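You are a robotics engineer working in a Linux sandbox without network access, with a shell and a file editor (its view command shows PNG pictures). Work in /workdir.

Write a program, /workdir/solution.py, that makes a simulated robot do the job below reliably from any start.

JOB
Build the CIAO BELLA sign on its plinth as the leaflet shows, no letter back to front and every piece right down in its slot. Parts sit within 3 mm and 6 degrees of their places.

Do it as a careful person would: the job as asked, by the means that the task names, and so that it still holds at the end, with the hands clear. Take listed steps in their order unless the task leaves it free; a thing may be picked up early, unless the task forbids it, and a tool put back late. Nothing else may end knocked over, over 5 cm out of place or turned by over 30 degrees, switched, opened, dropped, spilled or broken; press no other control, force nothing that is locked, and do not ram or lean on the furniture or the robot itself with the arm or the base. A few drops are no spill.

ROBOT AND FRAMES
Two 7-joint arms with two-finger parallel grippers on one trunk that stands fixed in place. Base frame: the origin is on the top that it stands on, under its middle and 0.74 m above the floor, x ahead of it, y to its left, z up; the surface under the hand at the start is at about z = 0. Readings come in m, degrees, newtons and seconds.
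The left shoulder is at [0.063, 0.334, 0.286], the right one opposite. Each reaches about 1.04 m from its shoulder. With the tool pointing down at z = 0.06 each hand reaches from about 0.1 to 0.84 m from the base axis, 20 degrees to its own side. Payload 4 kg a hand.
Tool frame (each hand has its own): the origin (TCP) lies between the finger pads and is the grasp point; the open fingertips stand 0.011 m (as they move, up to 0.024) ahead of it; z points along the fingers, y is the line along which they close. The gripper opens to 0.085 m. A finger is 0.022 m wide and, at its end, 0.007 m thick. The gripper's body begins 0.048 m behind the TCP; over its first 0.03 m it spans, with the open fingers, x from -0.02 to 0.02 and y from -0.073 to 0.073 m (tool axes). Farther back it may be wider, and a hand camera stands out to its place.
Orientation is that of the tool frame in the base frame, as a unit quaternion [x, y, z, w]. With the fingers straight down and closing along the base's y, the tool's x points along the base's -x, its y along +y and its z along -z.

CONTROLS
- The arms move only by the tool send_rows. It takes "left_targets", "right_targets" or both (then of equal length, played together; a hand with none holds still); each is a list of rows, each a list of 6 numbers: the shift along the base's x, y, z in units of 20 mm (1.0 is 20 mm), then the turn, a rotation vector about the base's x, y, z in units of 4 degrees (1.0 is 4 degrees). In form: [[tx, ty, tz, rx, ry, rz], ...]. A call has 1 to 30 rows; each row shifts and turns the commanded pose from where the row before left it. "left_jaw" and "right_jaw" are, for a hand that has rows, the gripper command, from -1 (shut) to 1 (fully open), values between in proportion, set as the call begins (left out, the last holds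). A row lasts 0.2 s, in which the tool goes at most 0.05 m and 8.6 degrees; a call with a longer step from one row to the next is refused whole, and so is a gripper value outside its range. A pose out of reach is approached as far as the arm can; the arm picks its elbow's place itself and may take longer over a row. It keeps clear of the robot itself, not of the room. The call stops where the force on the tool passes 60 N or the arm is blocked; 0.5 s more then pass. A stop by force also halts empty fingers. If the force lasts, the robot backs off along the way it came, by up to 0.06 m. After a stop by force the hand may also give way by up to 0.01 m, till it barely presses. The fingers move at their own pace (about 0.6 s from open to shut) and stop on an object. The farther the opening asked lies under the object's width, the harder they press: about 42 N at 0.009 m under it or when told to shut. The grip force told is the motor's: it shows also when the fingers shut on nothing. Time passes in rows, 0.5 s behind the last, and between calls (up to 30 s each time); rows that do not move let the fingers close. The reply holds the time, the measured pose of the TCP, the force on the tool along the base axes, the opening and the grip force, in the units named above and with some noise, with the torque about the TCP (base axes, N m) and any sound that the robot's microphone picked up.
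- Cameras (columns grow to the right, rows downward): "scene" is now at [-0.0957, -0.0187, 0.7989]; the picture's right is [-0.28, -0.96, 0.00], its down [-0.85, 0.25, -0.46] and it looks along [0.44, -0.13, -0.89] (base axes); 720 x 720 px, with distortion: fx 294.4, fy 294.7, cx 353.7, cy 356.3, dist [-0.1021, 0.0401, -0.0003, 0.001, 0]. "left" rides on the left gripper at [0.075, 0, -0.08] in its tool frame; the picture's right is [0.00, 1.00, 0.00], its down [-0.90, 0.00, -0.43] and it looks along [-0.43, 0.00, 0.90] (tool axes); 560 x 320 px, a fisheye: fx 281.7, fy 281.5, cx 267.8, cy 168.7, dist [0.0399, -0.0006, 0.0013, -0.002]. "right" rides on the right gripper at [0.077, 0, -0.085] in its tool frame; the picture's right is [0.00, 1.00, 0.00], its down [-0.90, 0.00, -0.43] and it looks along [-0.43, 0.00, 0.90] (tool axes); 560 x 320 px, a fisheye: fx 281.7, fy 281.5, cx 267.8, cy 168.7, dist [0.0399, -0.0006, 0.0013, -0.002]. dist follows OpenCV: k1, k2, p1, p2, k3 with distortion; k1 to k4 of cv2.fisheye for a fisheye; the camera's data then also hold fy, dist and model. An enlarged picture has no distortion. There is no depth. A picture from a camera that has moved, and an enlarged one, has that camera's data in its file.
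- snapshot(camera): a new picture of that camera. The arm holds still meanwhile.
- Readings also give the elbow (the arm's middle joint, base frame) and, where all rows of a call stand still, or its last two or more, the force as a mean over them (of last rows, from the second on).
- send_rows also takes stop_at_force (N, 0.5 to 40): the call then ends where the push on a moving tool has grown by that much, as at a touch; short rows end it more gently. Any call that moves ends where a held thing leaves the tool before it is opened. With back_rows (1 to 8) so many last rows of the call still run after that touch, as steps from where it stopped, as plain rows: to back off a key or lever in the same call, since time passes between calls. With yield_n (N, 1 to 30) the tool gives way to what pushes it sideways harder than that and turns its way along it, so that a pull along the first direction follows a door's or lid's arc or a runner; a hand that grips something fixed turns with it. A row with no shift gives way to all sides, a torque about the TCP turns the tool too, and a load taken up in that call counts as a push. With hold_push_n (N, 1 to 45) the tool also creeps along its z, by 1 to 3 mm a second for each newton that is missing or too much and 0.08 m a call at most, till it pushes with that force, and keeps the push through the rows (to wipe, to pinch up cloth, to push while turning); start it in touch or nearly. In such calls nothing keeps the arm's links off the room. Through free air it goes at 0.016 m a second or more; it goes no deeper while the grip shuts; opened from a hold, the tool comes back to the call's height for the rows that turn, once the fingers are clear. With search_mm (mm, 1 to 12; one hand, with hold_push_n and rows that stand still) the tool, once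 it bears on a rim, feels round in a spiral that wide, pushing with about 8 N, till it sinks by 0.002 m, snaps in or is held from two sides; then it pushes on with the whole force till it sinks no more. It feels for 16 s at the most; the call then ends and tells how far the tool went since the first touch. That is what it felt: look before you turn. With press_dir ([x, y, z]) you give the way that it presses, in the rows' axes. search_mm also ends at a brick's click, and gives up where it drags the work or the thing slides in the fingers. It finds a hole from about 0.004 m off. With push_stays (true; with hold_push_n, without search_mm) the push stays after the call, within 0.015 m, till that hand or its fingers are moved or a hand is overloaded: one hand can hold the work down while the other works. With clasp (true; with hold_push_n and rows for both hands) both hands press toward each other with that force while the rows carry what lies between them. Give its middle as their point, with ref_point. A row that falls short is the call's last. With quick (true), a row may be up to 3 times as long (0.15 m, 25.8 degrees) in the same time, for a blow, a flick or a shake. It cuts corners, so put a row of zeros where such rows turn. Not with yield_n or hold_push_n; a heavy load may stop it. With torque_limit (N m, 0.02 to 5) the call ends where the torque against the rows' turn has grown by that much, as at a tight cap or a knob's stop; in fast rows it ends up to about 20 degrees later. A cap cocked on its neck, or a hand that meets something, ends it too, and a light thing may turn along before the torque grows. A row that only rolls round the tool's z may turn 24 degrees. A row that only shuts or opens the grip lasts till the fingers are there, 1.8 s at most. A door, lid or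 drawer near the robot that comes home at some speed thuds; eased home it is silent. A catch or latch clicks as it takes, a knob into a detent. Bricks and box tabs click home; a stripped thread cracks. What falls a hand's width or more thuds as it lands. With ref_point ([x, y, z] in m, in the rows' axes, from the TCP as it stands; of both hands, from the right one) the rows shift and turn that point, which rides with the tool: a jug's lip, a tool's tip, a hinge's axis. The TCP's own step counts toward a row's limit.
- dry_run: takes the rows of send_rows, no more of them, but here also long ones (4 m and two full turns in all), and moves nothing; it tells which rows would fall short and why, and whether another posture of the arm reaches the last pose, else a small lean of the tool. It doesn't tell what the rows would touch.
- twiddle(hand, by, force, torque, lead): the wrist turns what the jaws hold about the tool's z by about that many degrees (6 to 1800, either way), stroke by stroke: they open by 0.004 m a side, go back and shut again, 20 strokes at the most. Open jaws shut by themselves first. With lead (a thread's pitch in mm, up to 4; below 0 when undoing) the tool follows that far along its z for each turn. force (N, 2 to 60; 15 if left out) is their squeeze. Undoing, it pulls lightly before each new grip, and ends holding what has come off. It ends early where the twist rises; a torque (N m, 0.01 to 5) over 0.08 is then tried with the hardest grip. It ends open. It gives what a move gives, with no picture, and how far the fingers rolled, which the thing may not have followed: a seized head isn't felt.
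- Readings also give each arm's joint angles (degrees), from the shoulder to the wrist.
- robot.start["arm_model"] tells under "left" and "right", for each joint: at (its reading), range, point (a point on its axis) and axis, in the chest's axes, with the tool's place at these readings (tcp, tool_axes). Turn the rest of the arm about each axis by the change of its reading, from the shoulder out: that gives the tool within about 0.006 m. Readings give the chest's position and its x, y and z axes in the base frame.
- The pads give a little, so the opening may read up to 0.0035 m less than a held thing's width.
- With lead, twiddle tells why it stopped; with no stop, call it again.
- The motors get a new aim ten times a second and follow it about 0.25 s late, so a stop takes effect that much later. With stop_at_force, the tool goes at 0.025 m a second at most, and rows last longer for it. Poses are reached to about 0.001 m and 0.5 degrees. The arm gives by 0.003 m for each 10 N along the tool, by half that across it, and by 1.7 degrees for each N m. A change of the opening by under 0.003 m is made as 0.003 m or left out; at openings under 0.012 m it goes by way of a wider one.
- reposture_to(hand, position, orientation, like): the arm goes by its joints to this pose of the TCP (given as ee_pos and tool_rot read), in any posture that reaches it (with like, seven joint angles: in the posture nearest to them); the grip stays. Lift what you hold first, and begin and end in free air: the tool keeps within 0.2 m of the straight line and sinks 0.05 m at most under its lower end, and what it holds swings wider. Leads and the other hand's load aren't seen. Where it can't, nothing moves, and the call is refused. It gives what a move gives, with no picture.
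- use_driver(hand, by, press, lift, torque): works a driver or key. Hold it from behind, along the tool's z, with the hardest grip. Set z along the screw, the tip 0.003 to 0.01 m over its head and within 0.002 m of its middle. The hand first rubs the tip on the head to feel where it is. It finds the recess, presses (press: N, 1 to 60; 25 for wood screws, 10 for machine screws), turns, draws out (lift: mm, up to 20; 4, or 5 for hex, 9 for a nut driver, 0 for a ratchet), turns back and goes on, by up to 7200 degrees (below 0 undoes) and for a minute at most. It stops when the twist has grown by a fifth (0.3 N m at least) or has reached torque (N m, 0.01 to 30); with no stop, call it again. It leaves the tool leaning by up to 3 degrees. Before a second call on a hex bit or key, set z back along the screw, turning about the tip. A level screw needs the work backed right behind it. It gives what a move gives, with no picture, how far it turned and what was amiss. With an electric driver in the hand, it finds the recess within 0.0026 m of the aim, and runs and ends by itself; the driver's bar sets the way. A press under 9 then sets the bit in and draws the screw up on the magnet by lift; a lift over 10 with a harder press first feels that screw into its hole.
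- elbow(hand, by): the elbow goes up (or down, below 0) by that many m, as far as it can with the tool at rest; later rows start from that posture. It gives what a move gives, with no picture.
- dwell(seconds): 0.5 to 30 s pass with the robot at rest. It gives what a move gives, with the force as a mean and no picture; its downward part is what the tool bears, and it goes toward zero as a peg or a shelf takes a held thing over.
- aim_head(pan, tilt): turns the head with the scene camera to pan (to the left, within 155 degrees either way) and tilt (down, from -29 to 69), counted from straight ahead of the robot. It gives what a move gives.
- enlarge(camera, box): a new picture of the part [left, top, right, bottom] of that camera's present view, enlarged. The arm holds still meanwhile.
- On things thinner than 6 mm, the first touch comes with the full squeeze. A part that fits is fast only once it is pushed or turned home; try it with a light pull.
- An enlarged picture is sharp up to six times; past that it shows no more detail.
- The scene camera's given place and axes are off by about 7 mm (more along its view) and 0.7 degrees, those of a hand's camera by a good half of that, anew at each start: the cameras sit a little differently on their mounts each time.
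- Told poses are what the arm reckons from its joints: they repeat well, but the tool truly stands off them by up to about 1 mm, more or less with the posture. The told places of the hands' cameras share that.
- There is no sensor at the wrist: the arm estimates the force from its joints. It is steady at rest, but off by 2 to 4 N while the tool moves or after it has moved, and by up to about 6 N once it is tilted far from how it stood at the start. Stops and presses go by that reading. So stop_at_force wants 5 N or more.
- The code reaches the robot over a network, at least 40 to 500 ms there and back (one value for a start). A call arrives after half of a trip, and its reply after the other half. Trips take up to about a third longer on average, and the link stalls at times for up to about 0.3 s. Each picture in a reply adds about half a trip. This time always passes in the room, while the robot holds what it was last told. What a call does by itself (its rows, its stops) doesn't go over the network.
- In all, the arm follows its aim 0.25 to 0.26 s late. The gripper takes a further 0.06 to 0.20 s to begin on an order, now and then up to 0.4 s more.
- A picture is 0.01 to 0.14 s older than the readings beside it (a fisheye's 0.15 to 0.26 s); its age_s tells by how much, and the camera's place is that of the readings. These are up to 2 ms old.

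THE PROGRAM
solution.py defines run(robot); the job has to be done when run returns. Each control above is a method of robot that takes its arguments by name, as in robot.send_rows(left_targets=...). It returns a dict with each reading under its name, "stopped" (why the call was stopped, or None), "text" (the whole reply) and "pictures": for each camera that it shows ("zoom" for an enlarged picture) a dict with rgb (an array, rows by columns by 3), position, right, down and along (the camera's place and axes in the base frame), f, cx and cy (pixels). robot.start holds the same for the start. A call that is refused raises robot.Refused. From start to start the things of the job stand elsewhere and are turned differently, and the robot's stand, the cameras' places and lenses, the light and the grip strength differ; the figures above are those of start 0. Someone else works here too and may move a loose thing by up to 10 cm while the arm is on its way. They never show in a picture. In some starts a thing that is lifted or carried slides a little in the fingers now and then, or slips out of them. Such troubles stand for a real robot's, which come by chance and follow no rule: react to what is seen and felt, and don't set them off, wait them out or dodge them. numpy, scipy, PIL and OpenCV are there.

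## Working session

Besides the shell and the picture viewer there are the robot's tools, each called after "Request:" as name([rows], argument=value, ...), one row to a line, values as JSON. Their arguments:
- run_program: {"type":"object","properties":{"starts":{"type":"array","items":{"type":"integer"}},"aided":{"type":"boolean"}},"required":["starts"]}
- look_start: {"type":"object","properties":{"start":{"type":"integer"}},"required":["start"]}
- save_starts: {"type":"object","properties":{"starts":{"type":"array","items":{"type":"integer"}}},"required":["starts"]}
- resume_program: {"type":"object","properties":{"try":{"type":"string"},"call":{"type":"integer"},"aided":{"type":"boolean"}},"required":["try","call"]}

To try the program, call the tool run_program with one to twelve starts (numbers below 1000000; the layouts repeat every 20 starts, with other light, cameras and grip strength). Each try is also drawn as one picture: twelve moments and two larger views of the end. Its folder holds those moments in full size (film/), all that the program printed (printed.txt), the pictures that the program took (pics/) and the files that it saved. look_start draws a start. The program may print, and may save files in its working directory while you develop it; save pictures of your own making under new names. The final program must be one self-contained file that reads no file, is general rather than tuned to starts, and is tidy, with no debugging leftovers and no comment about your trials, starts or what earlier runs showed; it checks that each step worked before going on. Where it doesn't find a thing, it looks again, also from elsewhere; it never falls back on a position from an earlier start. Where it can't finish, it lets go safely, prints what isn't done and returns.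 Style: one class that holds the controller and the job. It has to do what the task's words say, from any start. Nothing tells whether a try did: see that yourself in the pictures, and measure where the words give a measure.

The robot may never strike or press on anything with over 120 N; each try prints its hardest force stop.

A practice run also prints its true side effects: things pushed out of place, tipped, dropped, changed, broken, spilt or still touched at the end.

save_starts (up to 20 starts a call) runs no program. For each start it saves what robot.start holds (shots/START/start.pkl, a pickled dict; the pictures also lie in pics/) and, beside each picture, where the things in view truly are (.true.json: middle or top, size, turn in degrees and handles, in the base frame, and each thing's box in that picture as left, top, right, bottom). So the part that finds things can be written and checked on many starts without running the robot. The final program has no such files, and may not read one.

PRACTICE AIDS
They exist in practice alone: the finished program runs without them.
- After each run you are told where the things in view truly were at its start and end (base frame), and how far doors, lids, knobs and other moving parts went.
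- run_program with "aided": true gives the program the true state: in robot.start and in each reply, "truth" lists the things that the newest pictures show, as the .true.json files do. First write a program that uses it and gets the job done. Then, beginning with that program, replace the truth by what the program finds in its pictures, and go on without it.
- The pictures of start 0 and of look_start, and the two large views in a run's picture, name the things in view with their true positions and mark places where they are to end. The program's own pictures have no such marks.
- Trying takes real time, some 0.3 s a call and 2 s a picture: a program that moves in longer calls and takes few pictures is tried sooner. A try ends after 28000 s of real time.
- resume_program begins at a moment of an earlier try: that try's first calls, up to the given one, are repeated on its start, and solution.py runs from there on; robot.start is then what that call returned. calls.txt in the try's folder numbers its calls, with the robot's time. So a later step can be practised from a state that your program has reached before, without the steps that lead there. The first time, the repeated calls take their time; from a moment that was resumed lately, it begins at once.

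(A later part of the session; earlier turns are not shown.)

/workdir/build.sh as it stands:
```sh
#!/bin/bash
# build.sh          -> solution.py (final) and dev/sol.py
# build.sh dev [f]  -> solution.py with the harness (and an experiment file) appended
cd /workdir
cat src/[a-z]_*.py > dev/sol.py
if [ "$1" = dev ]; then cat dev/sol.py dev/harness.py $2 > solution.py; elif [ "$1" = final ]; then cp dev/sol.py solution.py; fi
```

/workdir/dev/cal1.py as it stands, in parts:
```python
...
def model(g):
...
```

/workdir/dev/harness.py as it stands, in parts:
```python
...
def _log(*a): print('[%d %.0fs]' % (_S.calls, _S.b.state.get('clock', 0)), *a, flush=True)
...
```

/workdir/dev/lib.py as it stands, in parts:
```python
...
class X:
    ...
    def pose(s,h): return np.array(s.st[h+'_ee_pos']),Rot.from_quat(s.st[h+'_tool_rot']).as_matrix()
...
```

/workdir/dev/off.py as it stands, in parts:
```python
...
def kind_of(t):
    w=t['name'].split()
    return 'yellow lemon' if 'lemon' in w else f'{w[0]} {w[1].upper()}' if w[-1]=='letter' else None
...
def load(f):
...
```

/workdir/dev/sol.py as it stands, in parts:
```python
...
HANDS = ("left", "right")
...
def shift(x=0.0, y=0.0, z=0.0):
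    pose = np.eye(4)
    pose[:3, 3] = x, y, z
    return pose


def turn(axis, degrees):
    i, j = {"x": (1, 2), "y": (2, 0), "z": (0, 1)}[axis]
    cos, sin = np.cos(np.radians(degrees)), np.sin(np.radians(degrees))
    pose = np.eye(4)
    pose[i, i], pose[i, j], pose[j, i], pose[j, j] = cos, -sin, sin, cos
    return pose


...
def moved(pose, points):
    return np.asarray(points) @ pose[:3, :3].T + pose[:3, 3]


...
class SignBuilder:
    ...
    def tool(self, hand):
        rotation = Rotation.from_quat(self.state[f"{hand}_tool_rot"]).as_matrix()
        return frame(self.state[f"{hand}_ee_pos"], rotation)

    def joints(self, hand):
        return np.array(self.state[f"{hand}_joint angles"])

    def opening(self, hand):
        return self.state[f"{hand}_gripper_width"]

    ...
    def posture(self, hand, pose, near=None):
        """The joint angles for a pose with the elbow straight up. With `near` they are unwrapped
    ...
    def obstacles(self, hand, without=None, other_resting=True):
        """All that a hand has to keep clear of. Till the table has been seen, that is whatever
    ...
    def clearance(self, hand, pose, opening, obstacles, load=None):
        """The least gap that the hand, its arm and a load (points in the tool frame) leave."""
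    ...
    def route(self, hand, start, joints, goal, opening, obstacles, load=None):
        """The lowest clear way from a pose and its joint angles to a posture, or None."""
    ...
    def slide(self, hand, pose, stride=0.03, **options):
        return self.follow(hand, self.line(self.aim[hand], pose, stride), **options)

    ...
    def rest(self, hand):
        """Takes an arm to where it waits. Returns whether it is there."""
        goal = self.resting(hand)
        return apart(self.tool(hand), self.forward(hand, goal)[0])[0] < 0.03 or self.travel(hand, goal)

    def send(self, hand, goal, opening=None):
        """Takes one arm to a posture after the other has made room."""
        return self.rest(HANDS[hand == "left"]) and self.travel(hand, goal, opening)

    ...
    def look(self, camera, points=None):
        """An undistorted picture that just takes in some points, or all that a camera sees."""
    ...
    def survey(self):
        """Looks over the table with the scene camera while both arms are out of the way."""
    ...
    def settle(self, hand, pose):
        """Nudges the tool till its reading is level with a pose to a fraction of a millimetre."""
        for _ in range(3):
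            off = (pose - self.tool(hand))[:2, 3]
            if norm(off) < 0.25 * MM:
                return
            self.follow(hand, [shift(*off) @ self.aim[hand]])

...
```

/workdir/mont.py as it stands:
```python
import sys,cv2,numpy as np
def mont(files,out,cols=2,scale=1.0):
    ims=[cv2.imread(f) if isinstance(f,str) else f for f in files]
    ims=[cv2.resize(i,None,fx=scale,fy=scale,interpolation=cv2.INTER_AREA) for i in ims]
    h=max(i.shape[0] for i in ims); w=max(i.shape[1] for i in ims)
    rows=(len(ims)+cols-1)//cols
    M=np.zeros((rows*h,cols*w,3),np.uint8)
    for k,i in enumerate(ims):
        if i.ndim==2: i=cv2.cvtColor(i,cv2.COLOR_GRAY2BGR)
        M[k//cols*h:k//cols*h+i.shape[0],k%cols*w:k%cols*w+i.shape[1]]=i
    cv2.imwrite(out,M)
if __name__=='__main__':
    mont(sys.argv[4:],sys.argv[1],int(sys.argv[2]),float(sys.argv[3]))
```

```bash
cd /workdir && grep -B3 -A1 "held thing left" runs/010_start*/printed.txt | cut -c1-230; cat > dev/t8.py <<'E'
from off import *
import glob
def dump(d,c):
    fs=sorted(glob.glob(d+'/dbg/*.pkl')); i=[k for k,f in enumerate(fs) if f.endswith('look%03d.pkl'%c)][0]; return load(fs[i])
def why(b,hand,start,q,goal,op,load,without=None):
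    ob=b.obstacles(hand,without=without)
    old=b.is_clear
    def ic(hand,path,gaps,opening,obstacles,load):
        g=[b.clearance(hand,p,opening,obstacles,load) for p in path]
        r=old(hand,path,gaps,opening,obstacles,load); print(r,np.round(np.array(gaps)*1e3),np.round(np.array(g)*1e3).astype(int),'z',max(p[2,3] for p in path).round(2)); return r
    b.is_clear=ic; print(b.route(hand,start,q,goal,op,ob,load) is not None); b.is_clear=old
b,m=dump('runs/010_start2',349)
p=min(b.pieces,key=lambda p:norm(p.pose[:2,3]-(.186,-.192))); grip=inv(b.tool('left'))@p.pose
why(b,'left',shift(z=.085)@b.tool('left'),np.array([76,48,-2,64,2,79,2.]),np.array([48,20,0,99,8,71,38.]),.016,moved(grip,p.model.skin),p)
b,m=dump('runs/010_start9',552)
why(b,'right',b.tool('right'),b.joints('right'),np.array([84,34,0,97,0,49,64.]),.036,None)
E
python dev/t8.py
```

```text
runs/010_start2/printed.txt-[578 1090s]   rec left 578 [0.034 0.198 0.03 ] yellow lemon h93 d0.60 | yellow lemon h43 d0.70 | yellow lemon h132 d0.72
runs/010_start2/printed.txt-[578 1090s]   rec left 578 [0.034 0.198 0.03 ] yellow lemon h-93 d0.66 | yellow lemon h90 d0.68 | yellow lemon h-134 d0.74
runs/010_start2/printed.txt-[578 1090s]   + yellow lemon? (2.2 196.7 18.9 h92.5 l0.1) d0.60 s0.99
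runs/010_start2/printed.txt:[580 1090s] stop: stopped in row 14 (left hand): the held thing left the tool; the commanded pose is now the measured one
runs/010_start2/printed.txt-[580 1096s] travel failed left [-65.   0.   0.  98.   0.  82. -38.] [ -9.  -3.  46. 101.   1.  82. -40.] (227.7 577.7 344.7 h94.9 l178.5)
--
runs/010_start2/printed.txt-[758 1429s]   rec right 758 [-0.019 -0.022  0.03 ] yellow lemon h88 d0.74 | yellow lemon h49 d0.83 | yellow lemon h121 d0.86
runs/010_start2/printed.txt-[758 1429s]   rec right 758 [-0.019 -0.022  0.03 ] yellow lemon h179 d0.77 | yellow lemon h96 d0.78 | yellow lemon h-101 d0.88
runs/010_start2/printed.txt-[758 1429s]   + yellow lemon? (-17.8 -37.0 19.1 h88.4 l0.0) d0.74 s0.99
runs/010_start2/printed.txt:[760 1429s] stop: stopped in row 5 (right hand): the held thing left the tool; the commanded pose is now the measured one
runs/010_start2/printed.txt-[760 1434s] travel failed right [-57.  -2.   0. 124.   9.  64.  52.] [ 45.   5.   6. 117.  -7.  64. -35.] (255.9 -130.8 234.7 h-0.0 l172.6)
--
runs/010_start9/printed.txt-[396 764s]   + blue A? (-63.7 481.2 6.7 h102.4 l84.5) d0.48 s0.86
runs/010_start9/printed.txt-[396 764s]   rec left 396 [-0.021  0.447  0.03 ] blue C h179 d0.29 | blue O h-1 d0.30 | blue C h1 d0.30
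runs/010_start9/printed.txt-[396 764s]   + blue C? (20.8 454.7 21.9 h179.0 l0.2) d0.29 s0.25
runs/010_start9/printed.txt:[398 764s] stop: stopped in row 4 (left hand): the held thing left the tool; the commanded pose is now the measured one
runs/010_start9/printed.txt-[398 778s] travel failed left [ 41. -12.   0. 132.  -7.  68. -38.] [-53. -14. -36. 131.  -7.  68.  21.] (206.4 345.4 234.7 h0.0 l172.5)
False [15. 30.] [15 30 30 30 30 30 30 15 14 30] z 0.23
False [15. 30.] [15 30 30 27 30 25 14  5  5 15 30] z 0.23
False [15. 30.] [15 15 30 30 30 30 30 30 16 16 30] z 0.23
False [15. 30.] [15 15 30 30 30 30 22  9 10 15 30] z 0.23
False [15. 30.] [15 15 17 30 30 30 30 30 30 18 17 30] z 0.23
False [15. 30.] [15 15 17 30 30 30 30 25 16 15 17 30] z 0.23
False [15. 30.] [15 15 17 20 30 30 30 30 30 30 30 30 30 30] z 0.24
False [15. 30.] [15 15 17 20 30 30 30 30 30 30 30 30 30 30] z 0.25
False [15. 30.] [15 15 17 20 20 30 30 30 30 30 30 30 30 30 30 30] z 0.27
False [15. 30.] [15 15 17 20 20 30 30 30 30 30 30 30 30 30 30 30] z 0.28
False [15. 30.] [15 15 17 20 20 30 30 30 30 30 30 30 30 30 30 30 30 30] z 0.31
False [15. 30.] [15 15 17 20 20 30 30 30 30 30 30 30 30 30 30 30 30 30] z 0.32
False [15. 30.] [15 15 17 20 21 30 30 30 30 30 30 30 30 30 30 30 30 30 30 30] z 0.35
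False [15. 30.] [15 15 17 20 21 30 30 30 30 30 30 30 30 30 30 30 30 30 30 30] z 0.36
False [15. 30.] [15 15 17 20 24 30 30 30 30 30 30 30 30 30 30 30 30 30 30 30 30 30] z 0.4
False [15. 30.] [15 15 17 20 24 30 30 30 30 30 30 30 30 30 30 30 30 30 30 30 30 30 30] z 0.42
False
False [30. 24.] [30 30 30 30 30 30 30 30 18 10  8  6 15 30 30 30 30 30 30 19 11  8 15 20 28 24] z 0.35
False [30. 24.] [30 30 30 30 30 30 30 30 30 30 30 30 30 30 30 30 30 30 30 23  6 20  0 24 30 30 30 29 24] z 0.35
False [30. 24.] [30 30 30 30 30 30 30 30 24 13 12 19 28 30 30 30 30 30 30 30 30 30 30 30 30 30 30 24] z 0.35
True [30. 24.] [30 30 30 30 30 30 30 30 30 30 30 30 30 30 30 30 30 30 30 30 30 30 30 30 30 30 30 30 30 24] z 0.35
True
```

```bash
cd /workdir && cat > dev/t9.py <<'E'
from off import *
import glob,re
d=sys.argv[1]; lo,hi=int(sys.argv[2]),int(sys.argv[3]); last=None
for f in sorted(glob.glob(d+'/dbg/*look*.pkl')):
    c=int(re.search(r'look(\d+)',f).group(1))
    if not lo<=c<=hi: continue
    b,m=load(f); T=m.truth
    T=T['things'] if isinstance(T,dict) else T
    for t in T or []:
        if not kind_of(t): continue
        for h in HANDS:
            p=moved(inv(b.tool(h)),t['centre'])
            if norm(p)<.05 and b.opening(h)<.02: print(c,'%.0f'%b.state['clock'],h,t['name'],(p*1e3).round(1),t.get('tilt'))
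print(t)
E
python dev/t9.py runs/010_start9 215 400 | awk '!s[$2]++'; python dev/t9.py runs/010_start2 350 765 | awk '!s[$2]++'
```

```text
227 410 left blue c letter [11.3 -0.  48.2] 14
230 412 left blue c letter [11.  -0.5 48.7] 13
233 415 left blue c letter [11.3 -0.  48.3] 11
236 417 left blue c letter [11.3 -0.6 48.4] 11
244 441 left blue c letter [12.4 -0.2 45.2] 14
247 444 left blue c letter [12.7 -1.  44.9] 14
250 446 left blue c letter [12.4 -0.6 44.7] 12
258 470 left blue c letter [12.8 -1.  41.7] 15
266 483 left blue c letter [13.3 -0.1 41.2] 6
273 496 left blue c letter [12.6 -1.2 41.2] 4
276 499 left blue c letter [12.9 -0.2 41.3] 4
283 518 left blue c letter [13.3  0.6 40.6] 4
292 542 left blue c letter [12.9  0.2 44.4] 3
296 552 left blue c letter [12.9  0.1 44.4] 3
301 558 left blue c letter [11.3  0.  43.8] 7
307 578 left blue c letter [11.   0.2 44. ] 7
317 605 left blue c letter [12.7 -0.4 44.4] 3
320 608 left blue c letter [12.6 -0.4 44.4] 3
324 621 left blue c letter [12.7 -0.4 44.4] 3
330 628 left blue c letter [12.7 -0.4 44.4] 3
335 635 left blue c letter [12.9 -0.1 43.9] 6
342 654 left blue c letter [12.6  0.5 44.1] 6
352 680 left blue c letter [12.6  0.7 44.4] 3
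356 689 left blue c letter [12.6  0.7 44.4] 3
361 695 left blue c letter [11.8 -0.4 43.8] 7
367 713 left blue c letter [11.4  0.4 43.9] 7
375 734 left blue c letter [10.5 -0.9 44.9] 1
378 738 left blue c letter [10.4 -0.8 44.8] 1
382 750 left blue c letter [10.5 -0.9 44.9] 1
388 757 left blue c letter [10.5 -0.9 44.9] 1
393 764 left blue c letter [11.2 -0.4 45.5] 11
{'name': 'slotted letter holder', 'centre': [0.352, -0.382, 0.011], 'size': [0.21, 0.12, 0.022], 'yaw': -86.0, 'tilt': 0, 'foot_top_z': [0.0, 0.022]}
358 617 left wooden lemon [ 1.8  0.3 21. ] 12
366 629 left wooden lemon [ 2.5  0.3 20.4] 2
371 641 left wooden lemon [ 2.7 -0.4 21.4] 13
376 652 left wooden lemon [ 1.9  0.2 20.9] 3
380 660 left wooden lemon [ 1.8  0.3 21.1] 2
385 668 left wooden lemon [ 2.2 -0.1 21.4] 3
393 690 left wooden lemon [ 1.8  0.3 21.4] 12
397 700 left wooden lemon [ 1.8  0.3 21.4] 12
402 706 left wooden lemon [ 1.6 -0.5 21.1] 2
408 724 left wooden lemon [ 1.7  0.3 24.4] 2
415 741 left wooden lemon [ 1.9 -0.1 24.8] 11
418 745 left wooden lemon [ 1.9 -0.1 24.9] 11
422 758 left wooden lemon [ 1.9 -0.1 24.8] 11
426 767 left wooden lemon [ 2.  -0.2 24.8] 11
429 772 left wooden lemon [ 1.9 -0.1 24.8] 11
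435 780 left wooden lemon [ 1.8 -0.1 24.8] 11
438 783 left wooden lemon [ 1.9 -0.1 24.8] 11
444 790 left wooden lemon [ 1.9 -0.1 24.9] 11
451 804 left wooden lemon [ 1.9 -0.1 24.8] 11
458 821 left wooden lemon [ 2.5  0.2 24.6] 15
466 841 left wooden lemon [ 2.7  0.1 29.9] 1
471 855 left wooden lemon [ 3.3  0.  29.1] 14
475 861 left wooden lemon [ 2.4 -0.  29.5] 1
481 876 left wooden lemon [ 2.4 -0.2 29.4] 1
487 896 left wooden lemon [ 3.  -0.9 28.9] 1
491 902 left wooden lemon [ 2.2 -0.3 29.1] 1
496 914 left wooden lemon [ 2.3 -0.4 29. ] 1
502 926 left wooden lemon [ 2.8 -0.2 29.3] 1
507 936 left wooden lemon [ 3.   0.5 29. ] 1
515 956 left wooden lemon [ 3.9  0.2 36.1] 9
519 966 left wooden lemon [ 3.9  0.2 36.1] 9
524 972 left wooden lemon [ 3.4  0.2 36.4] 1
531 992 left wooden lemon [ 2.8  0.2 36.4] 1
539 1011 left wooden lemon [ 3.4  0.3 36. ] 9
542 1015 left wooden lemon [ 3.3  0.2 36. ] 9
546 1028 left wooden lemon [ 3.4  0.2 36. ] 9
552 1035 left wooden lemon [ 3.4  0.2 36. ] 9
559 1050 left wooden lemon [ 3.4  0.3 36.7] 1
563 1057 left wooden lemon [ 3.3  0.2 36.1] 1
567 1067 left wooden lemon [ 3.7 -0.3 36.5] 1
572 1080 left wooden lemon [ 3.4  0.3 35.9] 1
577 1090 left wooden lemon [ 4.1  0.  36.3] 1
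686 1310 right wooden lemon [ 2.2 -0.5 20.8] 0
689 1313 right wooden lemon [ 0.8  0.1 20.3] 1
692 1316 right wooden lemon [ 1.4  0.  21.1] 5
695 1318 right wooden lemon [ 1.9 -0.1 20.7] 4
701 1329 right wooden lemon [ 1.   0.4 20.2] 3
708 1339 right wooden lemon [ 1.6  0.6 20. ] 0
715 1351 right wooden lemon [ 1.6  0.4 20.9] 10
720 1362 right wooden lemon [ 1.  -0.4 21.1] 10
725 1372 right wooden lemon [ 1.4  0.5 20.6] 9
730 1380 right wooden lemon [ 1.6  0.4 20.7] 9
734 1387 right wooden lemon [ 1.2  0.1 20.6] 10
738 1394 right wooden lemon [ 0.9  0.2 20. ] 10
746 1405 right wooden lemon [ 1.2 -0.3 21.1] 0
750 1413 right wooden lemon [ 1.2 -0.3 21.2] 0
757 1429 right wooden lemon [ 1.3  0.2 20.5] 9
{'name': 'slotted letter holder', 'centre': [0.383, -0.427, 0.011], 'size': [0.21, 0.12, 0.022], 'yaw': -75.0, 'tilt': 0, 'foot_top_z': [0.0, 0.022]}
```

```bash
cd /workdir
cat > dev/x_push.py <<'E'
def experiment(b):
    b.robot.aim_head(pan=0, tilt=65)
    for hand in HANDS: b.slide(hand, shift(z=max(0, 0.35 - b.aim[hand][2, 3])) @ b.aim[hand])
    for hand in HANDS: b.rest(hand)
    b.survey()
    down = turn('x', 180) @ turn('z', 180)
    for name, start, push in (('plinth', moved(b.plinth.pose, (0.12, -0.085, 0.035)), (0.04, 0, 0)), ('holder', moved(min(b.holders, key=lambda h: h[1, 3]), (0, 0, 0.035)) - (0.1, 0, 0), (0.05, 0, 0))):
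        pose = shift(*start) @ down
        _log(b.send('right', b.posture('right', shift(z=.17) @ pose), 0)); b.slide('right', pose, stop_at_force=10)
        b.slide('right', shift(*push) @ pose, .005, stop_at_force=20)
        b.slide('right', pose); b.slide('right', shift(z=.17) @ pose)
    b.rest('right'); b.look('scene')
E
./build.sh dev dev/x_push.py
```

```text
(no output)
```

Request:
run_program(starts=[9], aided=true)

```text
start 9: the program ran to its end; ended at 49 s after 18 calls; force stops 0; side effects: none; picture: runs/011_start9/film.png
truly, at the start (base frame, m): pink b letter middle [0.315, -0.385, 0.046], turned -86.0 degrees; pink e letter middle [0.304, 0.219, 0.046], turned 88.0 degrees; pink l letter middle [0.385, -0.312, 0.046], turned -86.0 degrees; pink l letter middle [0.382, 0.284, 0.046], turned 88.0 degrees; pink a letter middle [0.394, -0.447, 0.046], turned -86.0 degrees; wooden lemon middle [0.517, -0.519, 0.036], turned -147.0 degrees; blue c letter middle [0.379, 0.216, 0.046], turned 88.0 degrees; blue i letter middle [0.31, -0.317, 0.046], turned -86.0 degrees; blue a letter middle [0.309, 0.355, 0.046], turned -92.0 degrees; blue o letter middle [0.307, 0.287, 0.046], turned -92.0 degrees; wooden lemon middle [0.114, 0.142, 0.036], turned -32.0 degrees; leaflet middle [0.574, -0.027, 0.133], turned -97.0 degrees; slotted letter holder middle [0.352, -0.382, 0.011], turned -86.0 degrees; stepped sign plinth middle [0.308, -0.06, 0.046], turned -90.0 degrees; slotted letter holder middle [0.344, 0.285, 0.011], turned -92.0 degrees
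truly, at the end (base frame, m): pink b letter middle [0.315, -0.385, 0.046], turned -86.0 degrees; pink e letter middle [0.304, 0.219, 0.046], turned 88.0 degrees; pink l letter middle [0.385, -0.312, 0.046], turned -86.0 degrees; pink l letter middle [0.382, 0.284, 0.046], turned 88.0 degrees; pink a letter middle [0.394, -0.447, 0.046], turned -86.0 degrees; wooden lemon middle [0.517, -0.519, 0.036], turned -147.0 degrees; blue c letter middle [0.379, 0.216, 0.046], turned 88.0 degrees; blue i letter middle [0.31, -0.317, 0.046], turned -86.0 degrees; blue a letter middle [0.309, 0.355, 0.046], turned -92.0 degrees; blue o letter middle [0.307, 0.287, 0.046], turned -92.0 degrees; wooden lemon middle [0.114, 0.142, 0.036], turned -32.0 degrees; stepped sign plinth middle [0.317, -0.06, 0.046], turned -87.0 degrees; slotted letter holder middle [0.352, -0.382, 0.011], turned -86.0 degrees; leaflet middle [0.574, -0.027, 0.133], turned -97.0 degrees
[6 11s] reposture left True [-21.  -2.  43.  99.   1.  82.  99.] -> [-65.   0.   0.  98.   0.  82. 100.]
[9 21s] reposture right True [ 37. -26.  72. 100.  25.  89.  68.] -> [-65.   0.   0.  98.   0.  82. 100.]
[11 21s] survey (302.0 -58.0 0.0 h-90.0 l0.0) 0.97 (482.0 -12.0 0.0 h-100.0 l0.0) 0.75 (338.0 280.0 0.0 h-92.0 l0.0) 0.68 (338.0 -380.0 0.0 h-88.0 l0.0) 0.68
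[13 30s]   follow {} off [1.  0.2 0.5] F [-0.1, -2.2, -0.6] w 0.0 21.1 8.4s
[14 33s] reposture right True [ -4.  -4. -43. 131.  -4.  52. 143.] -> [ 44.  -4.   0. 132.   0.  52. 136.]
[14 33s] True
[15 43s]   follow {'stop_at_force': 10} off [ 0.5  0.8 18.4] F [0.8, -1.5, 0.4] w 0.0 21.7 10.8s
[16 46s]   follow {'stop_at_force': 20} off [-3.7 -1.   1.5] F [-9.9, -3.4, 6.1] w 0.0 20.8 2.5s
      ~~~~~~~~~~~^^^^^^^^^^^^^^^^^^^^^
  File "solution.py", line 1542, in <lambda>
    setattr(SignBuilder, name, lambda self, *a, **k: f(self, _ft.partial(old, self, *a, **k), *a, **k))
                                                     ~^^^^^^^^^^^^^^^^^^^^^^^^^^^^^^^^^^^^^^^^^^^^^^^^
  File "solution.py", line 1580, in _
    r = go()
  File "solution.py", line 680, in travel
    path = self.route(hand, self.aim[hand], self.joints(hand), goal, width,
                      self.obstacles(hand, other_resting=False), self.load(hand))
  File "solution.py", line 595, in route
    end = self.forward(hand, goal)[0]
          ~~~~~~~~~~~~^^^^^^^^^^^^
  File "solution.py", line 477, in forward
    q = joints * (-arm.side, 1, arm.side, 1, arm.side, 1, arm.side)
        ~~~~~~~^~~~~~~~~~~~~~~~~~~~~~~~~~~~~~~~~~~~~~~~~~~~~~~~~~~~
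TypeError: can't multiply sequence by non-int of type 'NoneType'

[18 49s] real 58 s, cpu 4 s
```

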